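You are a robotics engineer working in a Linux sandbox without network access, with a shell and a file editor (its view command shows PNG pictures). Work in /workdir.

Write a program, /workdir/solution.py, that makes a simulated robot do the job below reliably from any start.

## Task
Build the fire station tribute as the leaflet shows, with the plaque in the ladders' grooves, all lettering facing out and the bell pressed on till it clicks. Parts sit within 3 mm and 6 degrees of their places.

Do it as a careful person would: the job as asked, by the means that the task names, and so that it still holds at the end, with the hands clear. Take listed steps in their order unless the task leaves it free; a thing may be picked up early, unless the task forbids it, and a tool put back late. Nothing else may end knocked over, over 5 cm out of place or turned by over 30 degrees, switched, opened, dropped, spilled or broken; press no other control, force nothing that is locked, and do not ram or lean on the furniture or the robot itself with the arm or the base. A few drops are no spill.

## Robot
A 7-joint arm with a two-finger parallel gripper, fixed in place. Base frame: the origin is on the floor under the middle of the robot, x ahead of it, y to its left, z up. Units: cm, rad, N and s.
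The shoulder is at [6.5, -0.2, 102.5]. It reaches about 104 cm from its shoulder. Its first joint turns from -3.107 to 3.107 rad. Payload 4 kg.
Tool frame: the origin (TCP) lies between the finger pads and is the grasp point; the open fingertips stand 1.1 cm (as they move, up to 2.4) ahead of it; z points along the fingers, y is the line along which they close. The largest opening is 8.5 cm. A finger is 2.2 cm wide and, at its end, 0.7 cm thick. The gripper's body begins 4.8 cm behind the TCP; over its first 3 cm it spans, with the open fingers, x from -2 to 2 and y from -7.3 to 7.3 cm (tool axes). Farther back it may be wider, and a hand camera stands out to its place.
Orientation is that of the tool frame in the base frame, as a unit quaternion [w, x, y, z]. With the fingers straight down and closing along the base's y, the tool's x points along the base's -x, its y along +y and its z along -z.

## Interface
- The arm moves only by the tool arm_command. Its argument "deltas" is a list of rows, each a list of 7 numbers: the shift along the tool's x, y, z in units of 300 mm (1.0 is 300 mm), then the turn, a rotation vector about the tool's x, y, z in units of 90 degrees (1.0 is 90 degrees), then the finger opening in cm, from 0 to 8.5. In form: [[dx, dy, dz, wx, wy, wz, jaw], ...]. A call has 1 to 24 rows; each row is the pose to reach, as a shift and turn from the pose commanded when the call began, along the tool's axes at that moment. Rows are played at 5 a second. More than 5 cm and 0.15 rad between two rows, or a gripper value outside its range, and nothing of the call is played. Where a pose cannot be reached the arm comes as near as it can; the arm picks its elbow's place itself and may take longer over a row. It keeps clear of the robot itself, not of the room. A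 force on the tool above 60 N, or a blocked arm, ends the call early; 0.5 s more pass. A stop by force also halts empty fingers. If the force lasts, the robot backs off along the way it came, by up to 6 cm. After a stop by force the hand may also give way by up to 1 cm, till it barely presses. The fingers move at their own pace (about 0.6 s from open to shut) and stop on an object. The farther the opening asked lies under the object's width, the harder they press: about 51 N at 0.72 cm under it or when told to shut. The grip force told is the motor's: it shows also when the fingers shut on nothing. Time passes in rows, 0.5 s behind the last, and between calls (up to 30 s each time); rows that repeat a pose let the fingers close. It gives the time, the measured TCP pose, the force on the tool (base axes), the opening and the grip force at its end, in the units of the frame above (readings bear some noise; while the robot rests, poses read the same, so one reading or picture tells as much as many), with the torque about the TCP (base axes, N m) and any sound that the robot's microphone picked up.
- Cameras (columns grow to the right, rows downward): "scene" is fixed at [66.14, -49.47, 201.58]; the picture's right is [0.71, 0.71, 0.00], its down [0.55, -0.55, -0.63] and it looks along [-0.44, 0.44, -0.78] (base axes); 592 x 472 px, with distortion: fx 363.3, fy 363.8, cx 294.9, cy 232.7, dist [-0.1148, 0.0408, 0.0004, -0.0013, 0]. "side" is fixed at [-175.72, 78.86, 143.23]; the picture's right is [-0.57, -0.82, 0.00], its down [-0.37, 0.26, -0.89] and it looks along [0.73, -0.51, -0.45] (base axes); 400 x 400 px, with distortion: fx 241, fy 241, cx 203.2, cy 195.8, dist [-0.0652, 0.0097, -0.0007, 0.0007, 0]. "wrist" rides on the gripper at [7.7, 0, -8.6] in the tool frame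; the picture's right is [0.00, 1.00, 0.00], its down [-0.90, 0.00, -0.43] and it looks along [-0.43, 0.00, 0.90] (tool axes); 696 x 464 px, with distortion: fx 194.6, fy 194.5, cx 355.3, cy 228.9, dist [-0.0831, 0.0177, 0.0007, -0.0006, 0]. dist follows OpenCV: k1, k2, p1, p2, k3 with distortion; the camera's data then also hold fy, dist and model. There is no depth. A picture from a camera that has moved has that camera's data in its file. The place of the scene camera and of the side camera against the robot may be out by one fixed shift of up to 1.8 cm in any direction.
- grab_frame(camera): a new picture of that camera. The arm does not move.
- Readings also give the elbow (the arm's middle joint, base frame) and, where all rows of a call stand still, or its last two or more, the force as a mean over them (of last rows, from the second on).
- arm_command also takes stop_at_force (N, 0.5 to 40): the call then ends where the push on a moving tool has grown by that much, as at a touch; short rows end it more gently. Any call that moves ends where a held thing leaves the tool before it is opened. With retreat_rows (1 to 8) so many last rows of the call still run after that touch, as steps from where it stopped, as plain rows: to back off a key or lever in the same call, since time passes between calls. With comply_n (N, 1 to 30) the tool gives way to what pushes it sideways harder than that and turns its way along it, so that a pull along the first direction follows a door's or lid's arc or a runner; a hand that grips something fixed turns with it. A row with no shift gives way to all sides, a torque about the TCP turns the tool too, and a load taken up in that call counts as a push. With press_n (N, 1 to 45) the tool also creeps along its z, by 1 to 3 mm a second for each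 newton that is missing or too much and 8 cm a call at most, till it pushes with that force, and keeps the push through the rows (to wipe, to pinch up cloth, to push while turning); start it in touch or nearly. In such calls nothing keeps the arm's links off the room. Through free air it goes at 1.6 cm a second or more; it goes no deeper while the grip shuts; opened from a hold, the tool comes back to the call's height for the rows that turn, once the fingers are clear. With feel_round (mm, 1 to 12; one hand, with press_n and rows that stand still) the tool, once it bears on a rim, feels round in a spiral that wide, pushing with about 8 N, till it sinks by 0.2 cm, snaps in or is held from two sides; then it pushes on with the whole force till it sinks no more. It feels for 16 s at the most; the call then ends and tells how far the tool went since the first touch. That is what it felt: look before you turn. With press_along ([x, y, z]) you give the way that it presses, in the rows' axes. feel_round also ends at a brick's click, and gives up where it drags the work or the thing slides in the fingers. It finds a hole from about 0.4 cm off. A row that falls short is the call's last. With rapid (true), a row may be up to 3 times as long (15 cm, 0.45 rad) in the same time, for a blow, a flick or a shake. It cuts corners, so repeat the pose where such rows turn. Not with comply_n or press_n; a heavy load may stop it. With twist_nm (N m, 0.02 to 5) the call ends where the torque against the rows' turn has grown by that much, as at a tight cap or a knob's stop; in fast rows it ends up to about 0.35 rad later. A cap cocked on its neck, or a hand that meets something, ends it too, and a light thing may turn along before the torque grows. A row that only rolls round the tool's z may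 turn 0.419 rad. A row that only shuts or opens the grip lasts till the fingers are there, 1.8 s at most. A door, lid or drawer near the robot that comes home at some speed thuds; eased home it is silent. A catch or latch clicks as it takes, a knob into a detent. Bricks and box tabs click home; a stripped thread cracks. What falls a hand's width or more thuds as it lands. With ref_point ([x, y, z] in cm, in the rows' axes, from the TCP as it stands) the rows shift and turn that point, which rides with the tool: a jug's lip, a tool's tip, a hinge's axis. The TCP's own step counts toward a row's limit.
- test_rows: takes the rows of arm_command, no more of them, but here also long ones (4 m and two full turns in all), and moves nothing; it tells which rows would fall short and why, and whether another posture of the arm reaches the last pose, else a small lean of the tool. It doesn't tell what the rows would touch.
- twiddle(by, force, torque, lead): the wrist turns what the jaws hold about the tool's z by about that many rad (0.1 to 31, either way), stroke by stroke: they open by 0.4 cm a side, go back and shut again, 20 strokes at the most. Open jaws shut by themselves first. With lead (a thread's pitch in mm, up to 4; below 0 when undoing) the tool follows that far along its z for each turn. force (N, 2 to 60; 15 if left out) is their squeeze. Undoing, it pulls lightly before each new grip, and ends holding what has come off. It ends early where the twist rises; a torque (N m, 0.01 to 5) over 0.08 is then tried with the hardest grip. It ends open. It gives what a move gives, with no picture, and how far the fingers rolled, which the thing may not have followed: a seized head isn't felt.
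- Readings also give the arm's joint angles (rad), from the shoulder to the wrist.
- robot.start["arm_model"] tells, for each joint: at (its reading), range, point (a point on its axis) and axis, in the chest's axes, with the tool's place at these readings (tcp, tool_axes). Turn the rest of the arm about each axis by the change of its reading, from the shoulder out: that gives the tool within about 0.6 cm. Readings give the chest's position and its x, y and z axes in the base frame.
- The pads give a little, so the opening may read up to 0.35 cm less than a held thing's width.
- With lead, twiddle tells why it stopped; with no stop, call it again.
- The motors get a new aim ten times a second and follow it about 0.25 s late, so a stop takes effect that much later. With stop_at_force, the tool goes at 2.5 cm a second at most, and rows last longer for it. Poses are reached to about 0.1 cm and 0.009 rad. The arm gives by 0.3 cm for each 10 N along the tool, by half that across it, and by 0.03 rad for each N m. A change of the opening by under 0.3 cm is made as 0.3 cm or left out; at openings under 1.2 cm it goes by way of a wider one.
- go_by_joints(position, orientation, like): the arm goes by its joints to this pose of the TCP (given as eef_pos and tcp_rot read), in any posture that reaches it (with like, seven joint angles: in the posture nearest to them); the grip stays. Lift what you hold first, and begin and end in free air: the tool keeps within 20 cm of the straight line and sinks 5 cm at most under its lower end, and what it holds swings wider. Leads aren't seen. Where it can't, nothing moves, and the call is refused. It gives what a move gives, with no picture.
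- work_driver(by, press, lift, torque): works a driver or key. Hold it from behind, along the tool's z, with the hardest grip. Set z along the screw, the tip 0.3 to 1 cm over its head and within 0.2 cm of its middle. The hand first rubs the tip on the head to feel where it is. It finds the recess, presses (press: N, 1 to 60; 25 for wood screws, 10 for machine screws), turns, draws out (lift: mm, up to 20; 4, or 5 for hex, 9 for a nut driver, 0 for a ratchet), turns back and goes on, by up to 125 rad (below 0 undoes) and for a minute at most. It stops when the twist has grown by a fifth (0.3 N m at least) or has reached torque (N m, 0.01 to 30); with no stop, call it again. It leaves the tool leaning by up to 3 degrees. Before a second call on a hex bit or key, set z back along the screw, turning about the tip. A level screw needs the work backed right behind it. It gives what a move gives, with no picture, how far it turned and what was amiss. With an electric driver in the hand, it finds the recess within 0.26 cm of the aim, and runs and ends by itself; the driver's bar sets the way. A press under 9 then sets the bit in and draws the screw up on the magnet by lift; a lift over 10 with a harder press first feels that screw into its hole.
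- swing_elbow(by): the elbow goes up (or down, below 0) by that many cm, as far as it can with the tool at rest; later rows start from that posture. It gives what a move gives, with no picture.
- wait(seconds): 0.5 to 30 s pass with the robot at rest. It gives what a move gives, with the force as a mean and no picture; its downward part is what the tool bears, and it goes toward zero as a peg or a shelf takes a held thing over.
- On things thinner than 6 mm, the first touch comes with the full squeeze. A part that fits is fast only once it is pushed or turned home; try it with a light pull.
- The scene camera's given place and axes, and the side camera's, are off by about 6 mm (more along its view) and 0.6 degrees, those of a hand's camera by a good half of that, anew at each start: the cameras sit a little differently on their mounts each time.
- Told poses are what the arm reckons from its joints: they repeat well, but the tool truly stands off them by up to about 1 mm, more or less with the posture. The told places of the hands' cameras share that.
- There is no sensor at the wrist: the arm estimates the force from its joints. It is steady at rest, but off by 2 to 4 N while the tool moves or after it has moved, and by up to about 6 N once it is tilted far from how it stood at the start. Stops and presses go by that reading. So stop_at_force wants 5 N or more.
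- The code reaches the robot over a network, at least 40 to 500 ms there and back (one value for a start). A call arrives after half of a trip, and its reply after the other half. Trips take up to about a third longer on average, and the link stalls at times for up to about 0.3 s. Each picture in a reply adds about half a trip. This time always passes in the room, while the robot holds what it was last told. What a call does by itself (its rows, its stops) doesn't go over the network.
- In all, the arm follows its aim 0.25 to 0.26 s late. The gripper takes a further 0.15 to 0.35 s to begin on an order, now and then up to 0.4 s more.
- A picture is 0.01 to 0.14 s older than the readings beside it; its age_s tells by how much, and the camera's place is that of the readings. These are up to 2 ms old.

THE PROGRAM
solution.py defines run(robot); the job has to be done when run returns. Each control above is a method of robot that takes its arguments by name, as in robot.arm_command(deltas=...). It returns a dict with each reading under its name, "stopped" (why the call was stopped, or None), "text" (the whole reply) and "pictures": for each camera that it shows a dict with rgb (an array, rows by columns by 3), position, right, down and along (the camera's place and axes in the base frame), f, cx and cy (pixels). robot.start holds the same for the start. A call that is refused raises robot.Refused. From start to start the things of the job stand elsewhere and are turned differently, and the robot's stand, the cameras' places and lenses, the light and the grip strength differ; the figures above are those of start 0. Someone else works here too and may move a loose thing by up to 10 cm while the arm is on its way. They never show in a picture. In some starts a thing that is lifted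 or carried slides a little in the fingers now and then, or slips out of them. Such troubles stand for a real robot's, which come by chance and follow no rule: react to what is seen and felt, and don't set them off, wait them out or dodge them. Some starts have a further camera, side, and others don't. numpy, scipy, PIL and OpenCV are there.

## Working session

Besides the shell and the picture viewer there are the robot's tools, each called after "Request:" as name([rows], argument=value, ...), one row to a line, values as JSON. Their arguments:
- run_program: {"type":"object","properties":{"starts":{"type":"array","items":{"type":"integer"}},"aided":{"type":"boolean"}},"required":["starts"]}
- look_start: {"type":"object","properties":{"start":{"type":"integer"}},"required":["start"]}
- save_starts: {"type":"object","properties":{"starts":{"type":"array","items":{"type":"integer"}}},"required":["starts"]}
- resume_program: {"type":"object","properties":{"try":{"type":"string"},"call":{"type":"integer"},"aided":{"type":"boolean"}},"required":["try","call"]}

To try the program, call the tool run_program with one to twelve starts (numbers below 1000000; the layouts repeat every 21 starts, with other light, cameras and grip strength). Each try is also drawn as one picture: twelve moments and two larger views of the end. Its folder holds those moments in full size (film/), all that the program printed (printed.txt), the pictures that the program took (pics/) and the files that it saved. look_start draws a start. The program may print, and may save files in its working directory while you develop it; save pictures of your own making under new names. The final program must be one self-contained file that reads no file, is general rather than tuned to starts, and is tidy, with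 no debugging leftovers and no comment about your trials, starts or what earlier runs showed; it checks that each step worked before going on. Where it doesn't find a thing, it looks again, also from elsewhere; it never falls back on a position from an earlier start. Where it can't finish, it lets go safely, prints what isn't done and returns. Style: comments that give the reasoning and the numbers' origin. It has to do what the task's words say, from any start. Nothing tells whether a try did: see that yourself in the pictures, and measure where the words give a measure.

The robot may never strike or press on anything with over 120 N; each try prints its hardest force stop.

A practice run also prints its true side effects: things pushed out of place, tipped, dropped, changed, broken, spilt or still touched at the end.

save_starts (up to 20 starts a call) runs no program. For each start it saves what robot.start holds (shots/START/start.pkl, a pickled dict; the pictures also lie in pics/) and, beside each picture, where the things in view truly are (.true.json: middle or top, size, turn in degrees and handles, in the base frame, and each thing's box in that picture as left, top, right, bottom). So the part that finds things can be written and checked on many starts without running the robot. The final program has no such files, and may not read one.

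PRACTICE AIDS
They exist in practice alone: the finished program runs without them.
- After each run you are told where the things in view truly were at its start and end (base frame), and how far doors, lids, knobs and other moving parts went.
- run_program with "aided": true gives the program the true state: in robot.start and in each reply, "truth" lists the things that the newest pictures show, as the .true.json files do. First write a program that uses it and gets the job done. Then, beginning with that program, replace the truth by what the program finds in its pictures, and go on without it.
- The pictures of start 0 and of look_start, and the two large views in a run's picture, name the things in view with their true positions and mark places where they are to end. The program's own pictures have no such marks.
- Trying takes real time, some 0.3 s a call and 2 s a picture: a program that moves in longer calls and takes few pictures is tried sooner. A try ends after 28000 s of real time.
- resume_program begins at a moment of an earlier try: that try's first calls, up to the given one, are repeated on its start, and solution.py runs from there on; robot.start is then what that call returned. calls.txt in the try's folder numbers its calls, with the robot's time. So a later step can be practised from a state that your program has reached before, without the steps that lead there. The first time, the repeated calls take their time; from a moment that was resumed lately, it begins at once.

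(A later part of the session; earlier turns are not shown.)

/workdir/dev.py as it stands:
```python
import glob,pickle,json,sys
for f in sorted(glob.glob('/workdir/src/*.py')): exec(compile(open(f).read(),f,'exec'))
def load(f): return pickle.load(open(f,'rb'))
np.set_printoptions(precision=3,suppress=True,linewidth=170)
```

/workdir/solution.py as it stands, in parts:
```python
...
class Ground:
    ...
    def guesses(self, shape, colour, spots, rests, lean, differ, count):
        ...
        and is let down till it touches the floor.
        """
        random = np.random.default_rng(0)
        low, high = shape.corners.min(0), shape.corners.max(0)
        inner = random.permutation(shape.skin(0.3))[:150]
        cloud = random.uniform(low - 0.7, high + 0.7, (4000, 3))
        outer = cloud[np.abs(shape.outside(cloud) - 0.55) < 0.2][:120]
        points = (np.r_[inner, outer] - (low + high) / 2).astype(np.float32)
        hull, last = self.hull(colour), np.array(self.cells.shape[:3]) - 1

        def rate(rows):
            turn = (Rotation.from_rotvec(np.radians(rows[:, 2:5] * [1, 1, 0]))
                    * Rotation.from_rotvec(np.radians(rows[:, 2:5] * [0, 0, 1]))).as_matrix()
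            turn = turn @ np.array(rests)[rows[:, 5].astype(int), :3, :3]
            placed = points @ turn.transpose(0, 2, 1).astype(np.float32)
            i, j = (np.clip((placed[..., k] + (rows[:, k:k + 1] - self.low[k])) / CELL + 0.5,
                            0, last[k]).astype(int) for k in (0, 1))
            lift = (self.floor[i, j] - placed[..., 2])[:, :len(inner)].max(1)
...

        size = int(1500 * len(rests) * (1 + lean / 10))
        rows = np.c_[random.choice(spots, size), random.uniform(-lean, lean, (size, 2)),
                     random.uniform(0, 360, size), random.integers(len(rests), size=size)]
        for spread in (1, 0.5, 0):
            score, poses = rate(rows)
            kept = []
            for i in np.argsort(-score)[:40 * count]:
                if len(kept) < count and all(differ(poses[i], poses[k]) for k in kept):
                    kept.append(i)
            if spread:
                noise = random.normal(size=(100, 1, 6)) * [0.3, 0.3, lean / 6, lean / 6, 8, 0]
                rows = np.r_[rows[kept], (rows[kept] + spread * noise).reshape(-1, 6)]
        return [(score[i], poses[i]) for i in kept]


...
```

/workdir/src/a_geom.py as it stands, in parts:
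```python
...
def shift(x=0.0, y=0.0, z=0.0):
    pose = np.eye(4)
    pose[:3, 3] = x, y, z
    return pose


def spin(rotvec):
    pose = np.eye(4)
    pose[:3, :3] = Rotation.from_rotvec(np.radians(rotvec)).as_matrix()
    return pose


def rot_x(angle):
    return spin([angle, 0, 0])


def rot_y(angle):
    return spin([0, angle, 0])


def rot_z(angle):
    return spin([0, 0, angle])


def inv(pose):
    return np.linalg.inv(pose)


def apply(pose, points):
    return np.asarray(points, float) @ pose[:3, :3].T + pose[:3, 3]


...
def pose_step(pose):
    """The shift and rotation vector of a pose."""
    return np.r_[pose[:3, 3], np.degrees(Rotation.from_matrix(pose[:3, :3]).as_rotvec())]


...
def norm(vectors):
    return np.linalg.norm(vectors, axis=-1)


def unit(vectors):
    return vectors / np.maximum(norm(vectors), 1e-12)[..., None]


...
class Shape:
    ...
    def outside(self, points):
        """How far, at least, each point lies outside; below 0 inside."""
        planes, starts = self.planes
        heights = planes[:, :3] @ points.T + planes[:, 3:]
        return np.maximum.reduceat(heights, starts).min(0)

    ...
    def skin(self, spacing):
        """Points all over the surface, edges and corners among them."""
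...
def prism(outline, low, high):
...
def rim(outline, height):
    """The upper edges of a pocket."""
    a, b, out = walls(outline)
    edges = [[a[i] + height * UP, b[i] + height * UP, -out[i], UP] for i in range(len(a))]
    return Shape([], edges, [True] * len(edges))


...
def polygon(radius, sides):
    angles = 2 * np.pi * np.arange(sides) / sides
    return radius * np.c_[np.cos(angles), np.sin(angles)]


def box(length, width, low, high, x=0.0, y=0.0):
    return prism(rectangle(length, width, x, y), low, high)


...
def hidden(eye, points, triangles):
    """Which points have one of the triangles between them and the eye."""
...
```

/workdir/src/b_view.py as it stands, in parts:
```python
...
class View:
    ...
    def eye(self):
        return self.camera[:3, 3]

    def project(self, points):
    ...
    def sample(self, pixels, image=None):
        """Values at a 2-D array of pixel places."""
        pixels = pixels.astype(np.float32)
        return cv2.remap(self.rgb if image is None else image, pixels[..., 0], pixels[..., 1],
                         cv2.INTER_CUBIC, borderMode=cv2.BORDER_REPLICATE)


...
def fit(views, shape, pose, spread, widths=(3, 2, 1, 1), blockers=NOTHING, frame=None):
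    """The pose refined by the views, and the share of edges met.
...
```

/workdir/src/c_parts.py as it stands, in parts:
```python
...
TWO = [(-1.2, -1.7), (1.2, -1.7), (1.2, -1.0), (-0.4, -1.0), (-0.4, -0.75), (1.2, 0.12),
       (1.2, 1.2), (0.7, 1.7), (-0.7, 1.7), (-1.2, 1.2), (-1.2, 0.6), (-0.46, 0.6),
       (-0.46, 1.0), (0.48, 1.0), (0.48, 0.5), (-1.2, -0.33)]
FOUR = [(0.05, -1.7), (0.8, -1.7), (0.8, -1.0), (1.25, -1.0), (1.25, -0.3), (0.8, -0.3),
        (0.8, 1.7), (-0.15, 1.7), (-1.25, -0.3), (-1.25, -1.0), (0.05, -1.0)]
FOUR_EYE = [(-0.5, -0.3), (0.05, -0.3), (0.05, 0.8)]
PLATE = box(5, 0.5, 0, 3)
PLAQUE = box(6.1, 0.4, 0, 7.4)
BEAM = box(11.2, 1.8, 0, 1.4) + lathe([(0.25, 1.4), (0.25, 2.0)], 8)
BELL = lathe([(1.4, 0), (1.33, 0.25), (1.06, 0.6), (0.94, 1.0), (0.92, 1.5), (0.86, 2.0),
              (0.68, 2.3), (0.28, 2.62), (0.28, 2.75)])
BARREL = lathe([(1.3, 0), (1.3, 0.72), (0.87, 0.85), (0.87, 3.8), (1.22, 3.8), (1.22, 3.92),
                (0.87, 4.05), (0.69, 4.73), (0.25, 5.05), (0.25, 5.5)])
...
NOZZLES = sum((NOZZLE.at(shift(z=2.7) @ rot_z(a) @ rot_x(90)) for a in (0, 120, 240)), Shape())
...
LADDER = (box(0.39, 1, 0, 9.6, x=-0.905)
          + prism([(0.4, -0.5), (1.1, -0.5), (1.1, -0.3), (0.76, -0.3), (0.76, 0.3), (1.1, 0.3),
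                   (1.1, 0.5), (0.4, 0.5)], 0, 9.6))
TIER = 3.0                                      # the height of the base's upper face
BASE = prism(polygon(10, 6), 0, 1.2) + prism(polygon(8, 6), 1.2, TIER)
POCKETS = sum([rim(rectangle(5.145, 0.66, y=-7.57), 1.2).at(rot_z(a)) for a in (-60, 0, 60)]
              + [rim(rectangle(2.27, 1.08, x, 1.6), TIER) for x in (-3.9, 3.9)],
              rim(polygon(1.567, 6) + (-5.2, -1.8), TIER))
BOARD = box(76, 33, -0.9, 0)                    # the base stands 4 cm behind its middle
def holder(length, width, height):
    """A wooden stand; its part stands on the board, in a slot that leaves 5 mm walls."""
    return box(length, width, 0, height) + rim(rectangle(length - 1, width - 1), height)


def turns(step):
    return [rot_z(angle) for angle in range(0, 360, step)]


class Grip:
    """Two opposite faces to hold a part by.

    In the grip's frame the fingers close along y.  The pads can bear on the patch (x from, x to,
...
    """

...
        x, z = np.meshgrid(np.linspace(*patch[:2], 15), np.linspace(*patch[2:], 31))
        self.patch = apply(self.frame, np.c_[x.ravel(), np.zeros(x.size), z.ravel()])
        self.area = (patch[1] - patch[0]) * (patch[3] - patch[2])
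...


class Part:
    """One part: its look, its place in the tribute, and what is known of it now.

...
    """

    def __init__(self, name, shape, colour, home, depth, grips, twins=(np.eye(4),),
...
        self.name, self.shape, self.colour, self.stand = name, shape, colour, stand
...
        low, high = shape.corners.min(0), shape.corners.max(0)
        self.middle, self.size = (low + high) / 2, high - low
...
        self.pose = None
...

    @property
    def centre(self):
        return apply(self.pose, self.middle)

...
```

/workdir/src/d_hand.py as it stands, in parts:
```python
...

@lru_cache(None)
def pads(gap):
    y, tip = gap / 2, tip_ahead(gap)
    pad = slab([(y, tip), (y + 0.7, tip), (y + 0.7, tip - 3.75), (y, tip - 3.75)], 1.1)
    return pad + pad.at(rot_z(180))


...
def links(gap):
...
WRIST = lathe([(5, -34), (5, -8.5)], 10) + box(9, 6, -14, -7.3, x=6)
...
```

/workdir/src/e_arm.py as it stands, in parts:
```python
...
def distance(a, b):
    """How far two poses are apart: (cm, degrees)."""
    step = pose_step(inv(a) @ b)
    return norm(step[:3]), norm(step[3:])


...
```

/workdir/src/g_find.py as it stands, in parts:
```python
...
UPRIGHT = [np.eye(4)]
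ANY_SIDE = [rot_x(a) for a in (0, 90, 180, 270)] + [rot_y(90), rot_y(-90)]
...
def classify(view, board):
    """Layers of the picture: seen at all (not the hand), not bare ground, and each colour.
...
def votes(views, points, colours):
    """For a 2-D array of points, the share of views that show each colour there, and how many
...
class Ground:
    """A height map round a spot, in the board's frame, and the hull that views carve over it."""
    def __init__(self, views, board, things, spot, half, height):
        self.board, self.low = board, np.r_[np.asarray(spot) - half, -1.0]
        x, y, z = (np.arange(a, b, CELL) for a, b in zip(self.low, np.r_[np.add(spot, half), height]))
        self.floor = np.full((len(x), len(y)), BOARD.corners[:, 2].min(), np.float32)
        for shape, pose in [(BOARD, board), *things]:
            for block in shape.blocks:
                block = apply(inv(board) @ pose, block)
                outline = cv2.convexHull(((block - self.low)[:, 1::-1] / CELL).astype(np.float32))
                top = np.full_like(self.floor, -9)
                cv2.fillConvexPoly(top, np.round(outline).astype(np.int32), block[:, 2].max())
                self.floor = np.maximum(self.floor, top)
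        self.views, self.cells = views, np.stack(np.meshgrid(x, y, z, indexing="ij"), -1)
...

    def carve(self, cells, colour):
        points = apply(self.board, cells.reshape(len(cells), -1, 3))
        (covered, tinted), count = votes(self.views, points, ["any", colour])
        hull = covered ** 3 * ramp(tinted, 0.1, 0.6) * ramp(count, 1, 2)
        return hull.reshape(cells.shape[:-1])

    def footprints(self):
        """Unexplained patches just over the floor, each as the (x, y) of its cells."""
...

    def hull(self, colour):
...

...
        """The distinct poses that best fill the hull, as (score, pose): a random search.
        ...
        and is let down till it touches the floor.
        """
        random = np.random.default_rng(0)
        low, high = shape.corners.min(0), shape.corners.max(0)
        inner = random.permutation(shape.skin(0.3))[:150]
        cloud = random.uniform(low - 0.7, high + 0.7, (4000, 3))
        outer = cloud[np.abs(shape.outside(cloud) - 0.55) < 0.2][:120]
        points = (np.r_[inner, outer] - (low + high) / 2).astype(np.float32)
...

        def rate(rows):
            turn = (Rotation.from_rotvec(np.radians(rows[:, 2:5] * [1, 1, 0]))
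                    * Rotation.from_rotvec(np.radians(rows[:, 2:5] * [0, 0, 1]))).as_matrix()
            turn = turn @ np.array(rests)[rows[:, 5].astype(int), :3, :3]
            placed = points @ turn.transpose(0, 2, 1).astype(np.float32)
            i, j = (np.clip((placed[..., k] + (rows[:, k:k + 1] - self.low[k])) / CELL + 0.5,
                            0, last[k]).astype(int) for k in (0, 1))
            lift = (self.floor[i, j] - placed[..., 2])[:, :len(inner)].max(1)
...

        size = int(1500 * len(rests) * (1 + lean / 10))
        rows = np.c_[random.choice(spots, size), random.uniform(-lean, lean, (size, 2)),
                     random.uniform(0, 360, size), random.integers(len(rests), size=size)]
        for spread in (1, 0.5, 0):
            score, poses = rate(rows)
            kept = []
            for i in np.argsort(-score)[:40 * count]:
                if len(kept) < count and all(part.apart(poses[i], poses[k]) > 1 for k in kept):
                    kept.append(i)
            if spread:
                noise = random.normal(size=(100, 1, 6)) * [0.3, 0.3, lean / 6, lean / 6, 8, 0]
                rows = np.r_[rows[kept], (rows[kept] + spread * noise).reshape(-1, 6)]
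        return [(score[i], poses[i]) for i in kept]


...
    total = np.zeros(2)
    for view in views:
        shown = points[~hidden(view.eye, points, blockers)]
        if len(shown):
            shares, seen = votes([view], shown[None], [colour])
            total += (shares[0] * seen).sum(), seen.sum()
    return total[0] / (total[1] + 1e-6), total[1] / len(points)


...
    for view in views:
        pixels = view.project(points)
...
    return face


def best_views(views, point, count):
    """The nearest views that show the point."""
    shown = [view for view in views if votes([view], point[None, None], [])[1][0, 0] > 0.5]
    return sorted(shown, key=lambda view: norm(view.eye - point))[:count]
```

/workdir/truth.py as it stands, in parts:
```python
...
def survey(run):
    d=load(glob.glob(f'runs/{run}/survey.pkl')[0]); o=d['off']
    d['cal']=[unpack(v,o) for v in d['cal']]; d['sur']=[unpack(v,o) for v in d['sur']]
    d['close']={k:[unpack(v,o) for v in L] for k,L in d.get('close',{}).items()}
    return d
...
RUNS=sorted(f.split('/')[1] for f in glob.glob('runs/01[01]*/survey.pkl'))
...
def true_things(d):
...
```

View /workdir/pics/tmp.png

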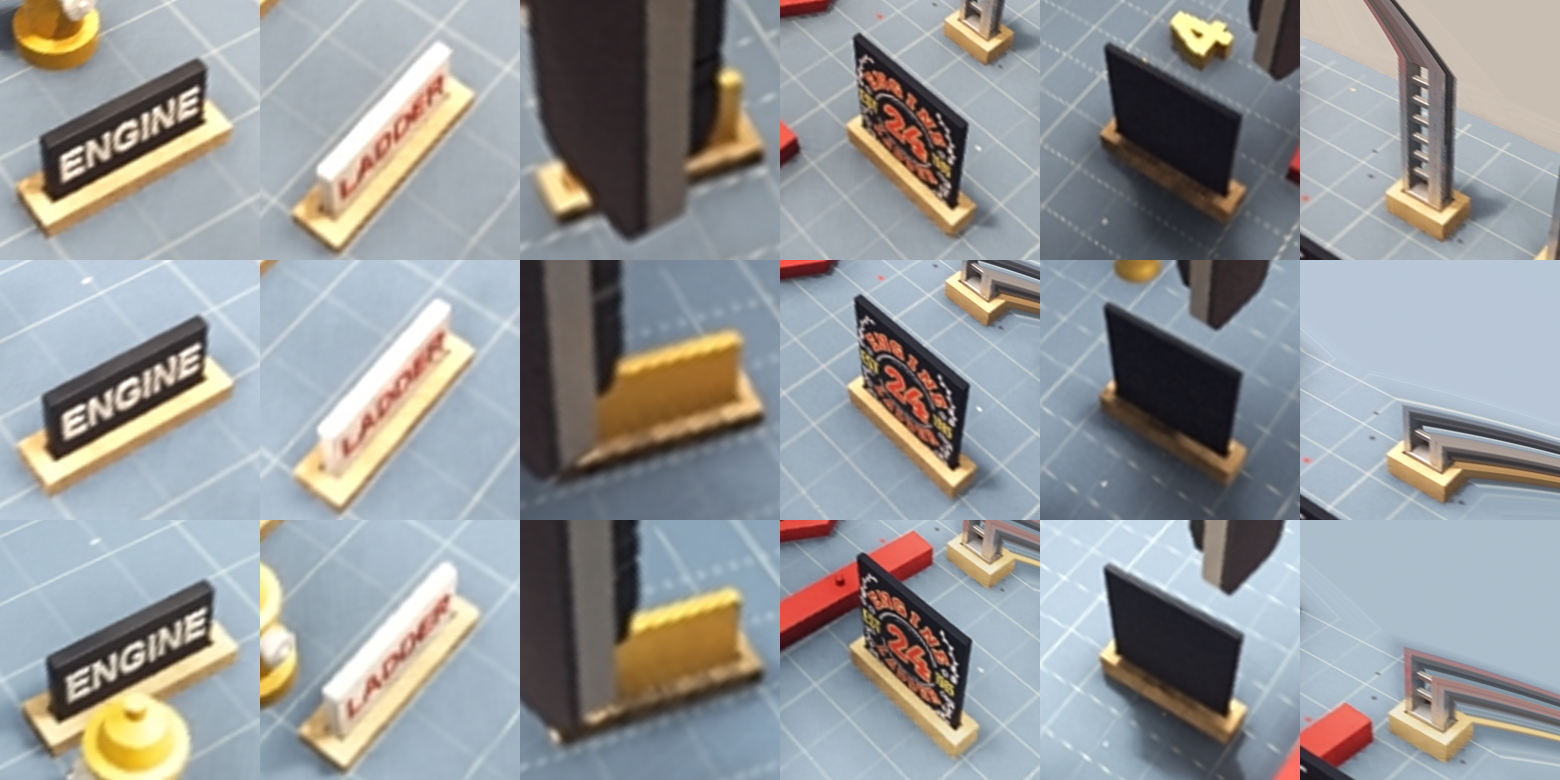

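```bash
cd /workdir; python - <<'E'
s=open('src/g_find.py').read()
s=s.replace('''        self.views, self.cells = views, np.stack(np.meshgrid(x, y, z, indexing="ij"), -1)
''','''        self.views, self.cells = views, np.stack(np.meshgrid(x, y, z, indexing="ij"), -1)
        self.hulls = {}
''')
s=s.replace('''    @lru_cache(None)
    def hull(self, colour):
        return self.carve(self.cells, colour) * (self.cells[..., 2] > self.floor[..., None])

    def guesses(self, shape, colour, spots, rests, lean, differ, count):''','''    def hull(self, colour):
        if colour not in self.hulls:
            over_floor = self.cells[..., 2] > self.floor[..., None]
            self.hulls[colour] = self.carve(self.cells, colour) * over_floor
        return self.hulls[colour]

    def guesses(self, part, shape, spots, rests, lean, count):''')
s=s.replace('''        hull, last = self.hull(colour), np.array(self.cells.shape[:3]) - 1
''','''        hull = self.hull("red" if part.colour == "red" else "not red")
        last = np.array(hull.shape) - 1
''')
s=s.replace('all(differ(poses[i], poses[k]) for k in kept)','all(part.apart(poses[i], poses[k]) > 1 for k in kept)')
a=s.index('def tint('); b=s.index('def best_views')
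s=s[:a]+'''def tint(views, part, pose, colour, blockers):
    """The share of the part that shows the colour, and in how many views' worth it was seen."""
    points = apply(pose, 0.75 * part.shape.skin(0.5) + 0.25 * part.middle)
    total = np.zeros(2)
    for view in views:
        shown = points[~hidden(view.eye, points, blockers)]
        if len(shown):
            shares, seen = votes([view], shown[None], [colour])
            total += (shares[0] * seen).sum(), seen.sum()
    return total[0] / (total[1] + 1e-6), total[1] / len(points)


def lettering(views, part, pose, blockers):
    """The part's -y face, flattened and evened out, from the view that shows it best; or None."""
    x, z = np.meshgrid(np.linspace(-0.42, 0.42, 48), np.linspace(0.26, 0.74, 24))
    points = apply(pose, np.stack([x, np.full_like(x, -0.5), z], -1) * part.size)
    best, face = 0.2, None
    for view in views:
        pixels = view.project(points)
        shown = view.sample(pixels, view.layers[0]) > 0.5
        shown &= ~hidden(view.eye, points.reshape(-1, 3), blockers).reshape(x.shape)
        worth = unit(points[12, 24] - view.eye) @ pose[:3, 1] * shown.mean() ** 2
        if worth > best:
            grey = np.log(np.maximum(view.sample(pixels).mean(2), 0) + 20)
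            grey[~shown] = np.median(grey[shown])
            best, face = worth, cv2.GaussianBlur(grey, (0, 0), 0.8) - cv2.blur(grey, (13, 1))
    return face


'''+s[b:]
open('src/g_find.py','w').write(s)

s=open('src/c_parts.py').read()
a=s.index('class Grip:'); 
s=s[:a]+'''class Grip:
    """Two opposite faces to hold a part by.

    In the grip's frame the fingers close along y.  The pads can bear on the patch (x from, x to,
    z from, z to), and the fingers are aimed at one of the (x, z) spots, best at the first.
    """

    def __init__(self, turn, width, patch, spots, cost=0.0):
        self.frame, self.width, self.cost = rot_z(turn), width, cost
        x, z = np.meshgrid(np.linspace(*patch[:2], 15), np.linspace(*patch[2:], 31))
        self.patch = apply(self.frame, np.c_[x.ravel(), np.zeros(x.size), z.ravel()])
        self.area = (patch[1] - patch[0]) * (patch[3] - patch[2])
        self.aims = [self.frame @ shift(x, 0, z) for x, z in spots]


class Part:
    """One part: its look, its place in the tribute, and what is known of it now.

    home is its seated pose in the base's frame and depth how far it goes down into its seat.
    twins are the turns that leave it the same, and rests the turns on which it lies firmly.
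    """

    def __init__(self, name, shape, colour, home, depth, grips, twins=(np.eye(4),),
                 rests=(np.eye(4),), stand=None, lettered=False):
        self.name, self.shape, self.colour, self.stand = name, shape, colour, stand
        self.home, self.depth, self.grips = home, depth, grips
        self.twins, self.rests, self.lettered = list(twins), list(rests), lettered
        low, high = shape.corners.min(0), shape.corners.max(0)
        self.middle, self.size = (low + high) / 2, high - low
        self.corners = box(*self.size[:2], low[2], high[2], *self.middle[:2]).corners
        self.pose = None
        self.stand_pose = None
        self.face = None

    @property
    def centre(self):
        return apply(self.pose, self.middle)

    def turned(self, turn):
        """The turn, made about the part's middle."""
        return shift(*self.middle) @ turn @ shift(*-self.middle)

    def apart(self, a, b):
        """How far its corners lie apart in two poses, at most, twins counting as the same."""
        corners = apply(inv(a) @ b, self.corners)
        return min(norm(apply(twin, self.corners) - corners).max() for twin in self.twins)


PLATE_STAND, LADDER_STAND = holder(6.17, 1.67, 0.65), holder(3.33, 2.15, 1.2)
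PLAQUE_STAND = holder(7.3, 1.52, 1.35)


def kit():
    """The parts in the order of the leaflet's steps, with the places that it shows."""
    flat = [rot_x(90), rot_x(-90)]
    plates = [Part(f"{colour} name plate", PLATE, colour, rot_z(side) @ shift(0, -7.57, 0.5), 0.7,
                   [Grip(0, 0.5, (-2.5, 2.5, 0, 3), [(0, 3.15)]),
                    Grip(90, 5, (-0.25, 0.25, 0, 3), [(-0.7, 2.6), (0, 2.6), (0.7, 2.6)], 0.6)],
                   rests=flat, stand=PLATE_STAND, lettered=True)
              for colour, side in (("black", -60), ("gold", 0), ("white", 60))]
    two = Part("digit 2", prism(TWO, 0, 1.4), "gold", shift(-1.61, -4.2, 2.6), 0.4,
               [Grip(0, 3.4, (-0.7, 0.7, 0, 1.4), [(0, 1.1)]),
                Grip(90, 2.4, (-1.35, 0.85, 0, 1.4), [(-0.25, 1.1)], 0.5)],
               rests=[np.eye(4), rot_x(90), rot_y(90), rot_y(-90), rot_x(180)])
    four = Part("digit 4", prism(FOUR, 0, 1.4) + rim(FOUR_EYE, 1.4), "gold",
                shift(1.63, -4.2, 2.6), 0.4,
                [Grip(0, 3.4, (0.05, 0.8, 0, 1.4), [(0.42, 1.1)]),
                 Grip(90, 2.5, (-1, -0.3, 0, 1.4), [(-0.65, 1.1)], 0.5)],
                rests=[np.eye(4), rot_x(-90), rot_x(180)])
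    hydrant = Part("hydrant", BARREL + NOZZLES, "gold", shift(-5.2, -1.8, 2.4), 0.6,
                   [Grip(turn, 2.44, (-0.3, 0.3, 3.7, 4), [(0, 3.85)])
                    for turn in range(0, 180, 15)], turns(120))
    ladders = [Part(f"{side} ladder", LADDER, "any", shift(x, 1.6, 1.6) @ rot_z(turn), 1.4,
                    [Grip(0, 1, (-1.1, 1.1, 0, 9.6), [(0, 8.8), (0, 7.2), (0, 5.8)]),
                     Grip(90, 2.2, (-0.5, 0.5, 0, 9.6), [(0, 8.8), (0, 7.2), (0, 5.8)], 0.4)],
                    rests=flat, stand=LADDER_STAND)
               for side, x, turn in (("left", -3.9, 0), ("right", 3.9, 180))]
    plaque = Part("plaque", PLAQUE, "black", shift(0, 1.6, TIER), 8.2,
                  [Grip(0, 0.4, (-3, 3, 0, 7.4), [(0, 6.4), (0, 5), (0, 3.8)]),
                   Grip(90, 6.1, (-0.2, 0.2, 0, 7.4), [(0, 6.4), (0, 5)], 1)],
                  rests=flat, stand=PLAQUE_STAND, lettered=True)
    beam = Part("beam", BEAM, "red", shift(0, 1.6, 10.6), 0.6,
                [Grip(0, 1.8, (-5.6, 5.6, 0, 1.4), [(0, 1.1), (-2.2, 1.1), (2.2, 1.1)])],
                turns(180))
    bell = Part("bell", BELL, "gold", shift(0, 1.6, 12.0), 0.6,
                [Grip(turn, 1.86, (-0.3, 0.3, 1, 1.8), [(0, 1.4)]) for turn in range(0, 180, 15)],
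                turns(15))
    return [*plates, two, four, hydrant, *ladders, plaque, beam, bell]
'''
open('src/c_parts.py','w').write(s)

s=open('src/d_hand.py').read()
a=s.index('@lru_cache(None)\ndef hand_points')
s=s[:a]+'''@lru_cache(None)
def hand_points(gap):
    """Points on the hand, and for each how far a thing could reach in between it and the next."""
    skins = pads(gap).skin(0.25), links(gap).skin(0.6), WRIST.skin(1.5)
    return np.concatenate(skins), np.repeat([0, 0.25, 0.7], [len(skin) for skin in skins])
'''
open('src/d_hand.py','w').write(s)
E
cat > src/h_bench.py <<'E'


# ---------------------------------------------------------------------------------------------
# The bench: where everything is
# ---------------------------------------------------------------------------------------------

LEVEL = [0.3, 0.3, 0, 0, 0, 8]                  # how a fit may move a part that lies flat
ANYHOW = [0.3, 0.3, 0.2, 6, 6, 8]               # and one that may lean
SURE = 0.38                                     # right shapes meet 0.45 to 0.8 of their edges


class Bench:
    """What is known of the base, the stands and the parts."""

    def __init__(self, base):
        self.base, self.board = base, base @ shift(0, -4)
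        self.parts = kit()

    def things(self, *but):
        """Everything on the board but those parts, as (shape, pose)."""
        return ([(BASE, self.base)]
                + [(p.stand, p.stand_pose) for p in self.parts if p.stand_pose is not None]
                + [(p.shape, p.pose) for p in self.parts if p.pose is not None and p not in but])

    def blockers(self, *but):
        return np.concatenate([apply(pose, shape.triangles) for shape, pose in self.things(*but)])

    def clearance(self, points, slack, *but):
        """How near the points come to anything but those parts."""
        _, y, z = apply(inv(self.base), points).T
        # The table is the board's thickness down; the leaflet leans back 36 degrees behind it.
        gaps = np.minimum(z + 0.9, 0.81 * (14.5 + 0.72 * z - y))
        for shape, pose in [(BOARD, self.board), *self.things(*but)]:
            local = apply(inv(pose), points)
            near = ((local > shape.corners.min(0) - 2) & (local < shape.corners.max(0) + 2)).all(1)
            if near.any():
                gaps[near] = np.minimum(gaps[near], shape.outside(local[near]))
        return (gaps - slack).min()

    def home(self, part):
        return self.base @ part.home

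    def seats(self, part):
        """The slots that the part goes into, as (pose, depth), its own place first."""
        seats = [(self.home(part), part.depth)]
        if part.stand is not None:
            seats += [(p.stand_pose, p.stand.corners[:, 2].max()) for p in self.parts
                      if p.stand is part.stand and p.stand_pose is not None]
        return seats

    def seat_of(self, part):
        """The slot that the part stands in, whichever way round, or None."""
        return next((seat for seat in self.seats(part)
                     if norm(apply(seat[0], part.middle) - part.centre) < 0.6), None)

    def in_place(self, part):
        """The task allows 3 mm and 6 degrees; a third of that is left for the camera's error."""
        if part.pose is None:
            return False
        home = self.home(part)
        turned = min(distance(part.pose @ twin, home)[1] for twin in part.twins)
        if part.shape is BELL:
            turned = np.degrees(np.arccos(min(1, part.pose[2, 2])))
        return norm(part.centre - apply(home, part.middle)) < 0.22 and turned < 4

    def flattened(self, part, pose):
        """The pose set flat on the surface or seat that it nearly lies on, or None."""
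        up = pose[2, :3]
        axis = np.eye(3)[np.abs(up).argmax()] * np.sign(up[np.abs(up).argmax()])
        pose = pose @ part.turned(spin(np.degrees(np.cross(axis, up))))
        lowest = apply(inv(self.base) @ pose, part.shape.corners)[:, 2].min()
        floors = np.array([0, -0.9, 1.2, TIER, part.home[2, 3]])
        drop = floors[np.abs(floors - lowest).argmin()] - lowest
        return shift(z=drop) @ pose if abs(drop) < 0.25 and axis @ up > 0.995 else None

    def refit(self, part, views, pose, blockers):
        """The pose refined: flat, unless the pictures clearly show that it leans."""
        pivot = shift(*apply(pose, part.middle))
        free, met = fit(views, part.shape, pose, ANYHOW, (3, 2, 1.5, 1), blockers, pivot)
        flats = [flat for flat in (self.flattened(part, free), self.flattened(part, pose))
                 if flat is not None]
        for flat in flats:
            level, level_met = fit(views, part.shape, flat, LEVEL, (2, 1, 1), blockers, pivot)
            if level_met > met - 0.04:
                return level, level_met
        return free, met

    def anchor(self, view, *but):
        """Shifts the view's camera till the base fits: told poses are only good to 1 mm."""
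        seen, met = fit([view], BASE + POCKETS, self.base, [0.1, 0.1, 0.03, 0, 0, 0.2], (2, 1, 1),
                        self.blockers(*but))
        return self.base @ inv(seen) if met > SURE else np.eye(4)

    def ground(self, views, patch, *but):
        """The ground round a patch, as the nearest views show it."""
        middle = patch.mean(0)
        near = best_views(views, apply(self.board, [*middle, 1]), 5)
        half = np.abs(patch - middle).max(0) + 3
        return Ground(near, self.board, self.things(*but), middle, half, 11) if near else None

    def match(self, part, ground, patch, any_side):
        """The part's best fit on the patch: (hull score, edges met, pose)."""
        racked = part.stand is not None and part.stand_pose is None
        shape = part.shape + part.stand if racked else part.shape
        rests, lean, count = (ANY_SIDE, 35, 16) if any_side and not racked else (UPRIGHT, 0, 6)
        guesses = ground.guesses(part, shape, patch, rests, lean, count)
        blockers, views, results = self.blockers(part), ground.views[:4], [(0, 0, None)]
        for score, pose in guesses:
            if score > max(0.2, guesses[0][0] - 0.2):
                pose, met = (self.refit(part, views, pose, blockers) if lean
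                             else fit(views, shape, pose, LEVEL, (3, 2, 1), blockers))
                results.append((score, met, pose))
        return max(results, key=lambda result: result[1] + 0.2 * result[0])

    def unexplained(self, views):
        """Patches that nothing known accounts for, on the board and up to 8 cm beside it."""
        return Ground(views, self.board, self.things(), (0, -0.5), (46, 19), 0).footprints()

    def identify(self, views, patches, any_side):
        """Matches missing parts to the patches, the surest first; tells whether it found any."""
        missing, matches = [part for part in self.parts if part.pose is None], []
        for patch in patches if missing else []:
            ground, fits = self.ground(views, patch), {}
            for part in missing if ground else []:
                if part.shape not in fits:
                    fits[part.shape] = self.match(part, ground, patch, any_side)
                score, met, pose = fits[part.shape]
                if met > SURE:
                    shade, _ = tint(ground.views, part, pose, part.colour, self.blockers())
                    matches.append((met + 0.4 * score + 0.2 * shade, part, pose))
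        for _, part, pose in sorted(matches, key=lambda match: -match[0]):
            taken = any(other.pose is not None and other.shape.outside(
                apply(inv(other.pose) @ pose, part.shape.skin(0.5))).min() < -0.1
                for other in missing)
            if part.pose is None and not taken:
                part.pose = pose
                if part.stand is not None and part.stand_pose is None:
                    part.stand_pose = pose
        return any(part.pose is not None for part in missing)

    def moved(self, views):
        """The parts in whose place the views show bare ground."""
        gone = []
        for part in self.parts:
            if part.pose is not None:
                colour = "red" if part.colour == "red" else "not red"
                shade, seen = tint(views, part, part.pose, colour, self.blockers(part))
                if seen > 0.6 and shade < 0.35:
                    gone.append(part)
        return gone

    def examine(self, part, views):
        """Refines the part's pose from close views; False if they don't show it there."""
        blockers, options = self.blockers(part), [part.pose]
        if self.seat_of(part) is None:
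            patch = apply(inv(self.board), part.centre)[:2] + polygon(1, 12) * (np.arange(12) / 6)[:, None]
            ground = self.ground(views, patch, part)
            if ground:
                guesses = ground.guesses(part, part.shape, patch, [inv(self.board) @ part.pose], 0, 5)
                options += [pose for _, pose in guesses if part.apart(pose, part.pose) > 0.7]
        elif not part.lettered:
            options.append(part.pose @ rot_z(180))
        pose, met = max((self.refit(part, views, option, blockers) for option in options),
                        key=lambda result: result[1])
        if met > SURE:
            part.pose = self.right_way_round(part, pose, views) if part.lettered else pose
        return met > SURE

    def right_way_round(self, part, pose, views):
        """Of a plate's four like poses, the one that has the lettering where it is seen.

        The lettered face is learnt at first sight, upright in its stand.  A face that can't be
        seen is given a score between a blank one's and a match's.
        """
        poses = [pose @ part.turned(turn) for turn in (np.eye(4), rot_z(180), rot_y(180), rot_x(180))]
        faces = [lettering(views, part, option, self.blockers(part)) for option in poses]
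        if part.face is None:
            best = int(np.argmax([0.04 if face is None else face.std() for face in faces[:2]]))
            part.face = faces[best]
            return poses[best]
        known = unit(part.face.ravel())
        scores = [0.3 if face is None else face.ravel() @ known / (norm(face.ravel()) + 0.7)
                  for face in faces]
        return poses[int(np.argmax(scores))]
E
cat > t11.py <<'E'
from truth import *
import time
for r in [RUNS[int(i)] for i in sys.argv[1:]]:
    d=survey(r); B=d['base']; t=time.time(); V=d['sur']; TT=true_things(d)
    b=Bench(B)
    C=[v for L in d['close'].values() for v in L]
    for v in V+C: v.layers=classify(v,b.board)
    while b.identify(V,b.unexplained(V),False): pass
    print(r,round(time.time()-t,1),'missing',[p.name for p in b.parts if p.pose is None],[(f.mean(0).round(0),len(f)) for f in b.unexplained(V)])
    b.identify(V+C,b.unexplained(V),True)
    print(round(time.time()-t,1))
    for p in b.parts:
        if p.pose is None: print('  MISSING',p.name); continue
        tn=min(TT,key=lambda t:norm(t[2][:3,3]-p.pose[:3,3]))
        e=pose_step(inv(tn[2])@p.pose)
        sh=tint(V,p,p.pose,'red' if p.colour=='red' else 'not red',b.blockers(p))
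        ok=b.examine(p,best_views(V+C,p.centre,3)); e2=pose_step(inv(tn[2])@p.pose)
        if len(sys.argv)<4 or not ok or np.abs(e2[:3]).max()>.25 or np.abs(e2[3:]).max()>3 and p.name not in('bell',): print('  ',f'{p.name:17s}{tn[0][:16]:17s}',tn[3],e.round(1),ok,e2.round(2),np.round(sh,2),None if p.face is None else p.face.std().round(3))
    print(round(time.time()-t,1))
E
python t11.py 0 2
```

```text
010_start2 28.0 missing ['digit 4'] [(array([-41., -19.]), 65), (array([-31.,  -8.]), 68), (array([-22.,   5.]), 288), (array([-13., -17.]), 198), (array([ 15., -19.]), 26)]
37.4
   black name plate gold name plate   0 [ 0.   0.  -0.1 -0.   0.  -0.1] True [ 0.02  0.01 -0.14  0.    0.    0.12] [1.   1.46] 0.134
   gold name plate  gold name plate   0 [ 0.   0.  -0.1 -0.   0.  -0.1] True [ 0.02  0.01 -0.14  0.    0.    0.12] [1.   1.46] 0.134
   white name plate white name plate  0 [ 0.   0.1 -0.1 -0.   0.   0.1] True [-0.01  0.06 -0.14 -0.    0.    0.14] [0.91 7.32] 0.079
   digit 2          gold number two   0 [-0.  -0.  -0.1  0.  -0.  -0.2] True [-0.01 -0.   -0.14 -0.   -0.   -0.42] [0.99 8.96] None
   digit 4          gold number four  30 [ 0.1  0.3 -0.3 26.4 -7.1  2.3] True [ 0.09  0.34 -0.29 26.18 -7.25  2.25] [0.99 5.71] None
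   hydrant          yellow model hyd  0 [  0.   -0.   -0.1  -0.   -0.  118.2] True [ -0.     0.03  -0.14  -0.    -0.   120.62] [1.   3.38] None
   left ladder      grooved model la  0 [ 0.   0.1 -0.1 -0.   0.  -0.5] True [ 0.02  0.1  -0.14  0.    0.   -0.47] [0.74 2.31] None
   right ladder     grooved model la  0 [ 0.   0.1 -0.1 -0.   0.   0.3] True [ 0.02  0.08 -0.14  0.   -0.    0.53] [0.71 4.61] None
   plaque           finished plaque   0 [   0.1    0.    -0.1   -0.    -0.  -179.8] True [-0.04  0.01 -0.14 -0.   -0.   -0.34] [0.79 5.43] 0.15
   beam             red top beam      0 [  0.    0.1  -0.1   0.    0.  179.5] True [  0.05   0.05  -0.14  -0.    -0.   179.55] [0.99 6.1 ] None
   bell             gold model bell   0 [ 0.1 -0.1 -0.1  0.  -0.  31. ] True [ 0.06 -0.08 -0.14 -0.   -0.   30.67] [1. 6.] None
40.9
011_start13 27.0 missing ['digit 2'] [(array([-43., -19.]), 144), (array([-29., -19.]), 35), (array([-24.,  17.]), 220), (array([-22.,   5.]), 288), (array([24., -7.]), 65)]
36.1
   black name plate white name plate  0 [-0.   0.1 -0.   0.   0.   0.1] True [-0.05  0.14 -0.01  0.    0.   -0.04] [0. 0.] 0.125
   gold name plate  gold name plate   0 [-0.   0.1 -0.   0.   0.   0.1] True [-0.02  0.06 -0.01 -0.   -0.    0.01] [0.95 4.4 ] None
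   white name plate white name plate  0 [-0.   0.1 -0.   0.   0.   0.1] True [-0.04  0.14 -0.01  0.    0.   -0.04] [1.   0.44] 0.125
   digit 2          gold number two   25 [ -0.1  -0.2  -0.2 -24.5   5.    1.4] True [ -0.1   -0.19  -0.17 -24.34   6.21   1.44] [1. 4.] None
   digit 4          gold number four  0 [-0.1  0.  -0.  -0.   0.   0.4] True [-0.13  0.01 -0.01  0.    0.    0.59] [0.97 8.  ] None
   hydrant          yellow model hyd  0 [ 0.   0.2 -0.   0.   0.  -2.7] True [ 0.05  0.12 -0.01 -0.    0.   -0.63] [0.99 5.43] None
   left ladder      grooved model la  0 [-0.1  0.1 -0.   0.   0.  -0.3] True [-0.02  0.15 -0.01  0.    0.   -0.32] [0.73 2.75] None
   right ladder     grooved model la  0 [-0.1  0.1 -0.   0.   0.  -0.8] True [-0.01  0.05  0.05 -0.24 -0.06  0.55] [0.67 4.89] None
   plaque           finished plaque   0 [ 0.   0.2 -0.   0.   0.   0.3] True [-0.01  0.18 -0.01 -0.    0.    0.16] [0.8  5.28] 0.27
   beam             red top beam      0 [  0.1   0.   -0.   -0.   -0.  179.9] True [ 0.08  0.01 -0.01  0.   -0.   -0.15] [1.   7.25] None
   bell             gold model bell   0 [-0.  -0.2 -0.  -0.   0.  81.9] True [ 0.   -0.15 -0.01 -0.   -0.   77.76] [1.   5.49] None
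38.8
```

```bash
cd /workdir; python - <<'E'
s=open('src/h_bench.py').read()
s=s.replace('''            taken = any(other.pose is not None and other.shape.outside(
                apply(inv(other.pose) @ pose, part.shape.skin(0.5))).min() < -0.1
                for other in missing)
''','''            taken = any(other.shape.outside(apply(inv(other.pose) @ pose, part.core)).min() < 0
                        for other in missing if other.pose is not None)
''')
s=s.replace('''    def unexplained(self, views):
        """Patches that nothing known accounts for, on the board and up to 8 cm beside it."""
        return Ground(views, self.board, self.things(), (0, -0.5), (46, 19), 0).footprints()
''','''    def unexplained(self, views, beside):
        """Patches that nothing known accounts for, on the board and that far beside its ends."""
        return Ground(views, self.board, self.things(), (0, 0), (38 + beside, 19), 0).footprints()
''')
open('src/h_bench.py','w').write(s)
s=open('src/c_parts.py').read()
s=s.replace('''        self.pose = None
        self.stand_pose''','''        self.core = 0.75 * shape.skin(0.5) + 0.25 * self.middle
        self.pose = None
        self.stand_pose''')
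open('src/c_parts.py','w').write(s)
s=open('src/g_find.py').read()
s=s.replace("apply(pose, 0.75 * part.shape.skin(0.5) + 0.25 * part.middle)","apply(pose, part.core)")
open('src/g_find.py','w').write(s)
s=open('t11.py').read()
s=s.replace('unexplained(V)','unexplained(V,1)').replace("np.abs(e2[3:]).max()>3 and p.name not in('bell',)","p.apart(p.pose,tn[2])>.4 or p.name[:4]!=tn[0][:4] and 'plate' in p.name").replace('len(sys.argv)<4','0')
open('t11.py','w').write(s)
E
(python t11.py 0 2 3 > /tmp/a.txt &  python t11.py 4 5 6 7 > /tmp/b.txt; wait); cat /tmp/a.txt /tmp/b.txt
```

```text
010_start2 37.9 missing ['digit 4'] [(array([-31.,  -8.]), 68), (array([-13., -17.]), 205)]
46.6
   digit 4          gold number four  30 [ 0.1  0.3 -0.3 25.9 -6.8  2.4] True [ 0.09  0.33 -0.3  26.09 -7.08  2.22] [0.99 5.71] None
58.7
011_start13 36.0 missing ['digit 2'] [(array([-24.,  17.]), 248), (array([24., -7.]), 56)]
45.9
   digit 2          gold number two   25 [ -0.1  -0.2  -0.2 -24.5   5.8   1.5] True [ -0.1   -0.19  -0.16 -24.34   6.37   1.35] [1. 4.] None
55.3
011_start15 36.5 missing [] [(array([-16.,  -6.]), 91), (array([28., 16.]), 51)]
36.8
46.8
011_start17 36.2 missing [] [(array([-14., -15.]), 42), (array([ -5., -13.]), 52)]
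36.6
   bell             gold model bell   0 [-0.1 -0.  -0.1  0.  -0.  60.1] True [-0.08 -0.02  0.01 -2.89  8.73 59.08] [1.   5.95] None
51.4
011_start24 39.8 missing ['digit 4'] [(array([-34., -19.]), 158), (array([-22.,  -6.]), 81), (array([ -3., -17.]), 182)]
47.7
   black name plate black name plate  0 [   0.     0.    -0.1   -0.     0.  -179.7] True [  0.03  -0.01  -0.06  -0.     0.   179.87] [0.86 4.31] None
   gold name plate  gold name plate   0 [ 0.   0.  -0.1  0.   0.  -0.1] True [-0.12 -0.02 -0.34 -0.85  0.91 -0.38] [1.   6.55] None
   digit 4          gold number four  38 [  0.2   0.5  -0.2  32.4 -12.8   5.8] True [  0.18   0.42  -0.15  31.8  -12.29   6.4 ] [0.99 6.69] None
   bell             gold model bell   0 [ -0.    0.1  -0.1  -0.    0.  -31.7] True [  0.01   0.12  -0.01  -4.29  -7.35 -32.69] [1. 7.] None
61.1
011_start39 38.8 missing [] [(array([-32.,   6.]), 71), (array([28., 14.]), 70)]
39.2
   left ladder      grooved model la  0 [-0.3  0.1 -0.1  0.   0.  -4.6] True [ 0.27  0.03 -0.34  0.78 -3.59 -0.1 ] [0.69 4.55] None
48.3
011_start5 32.2 missing [] [(array([-36., -19.]), 93), (array([-27., -19.]), 29), (array([ 3., 19.]), 400), (array([ 13., -14.]), 73), (array([31., 16.]), 61)]
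32.6
36.8
```

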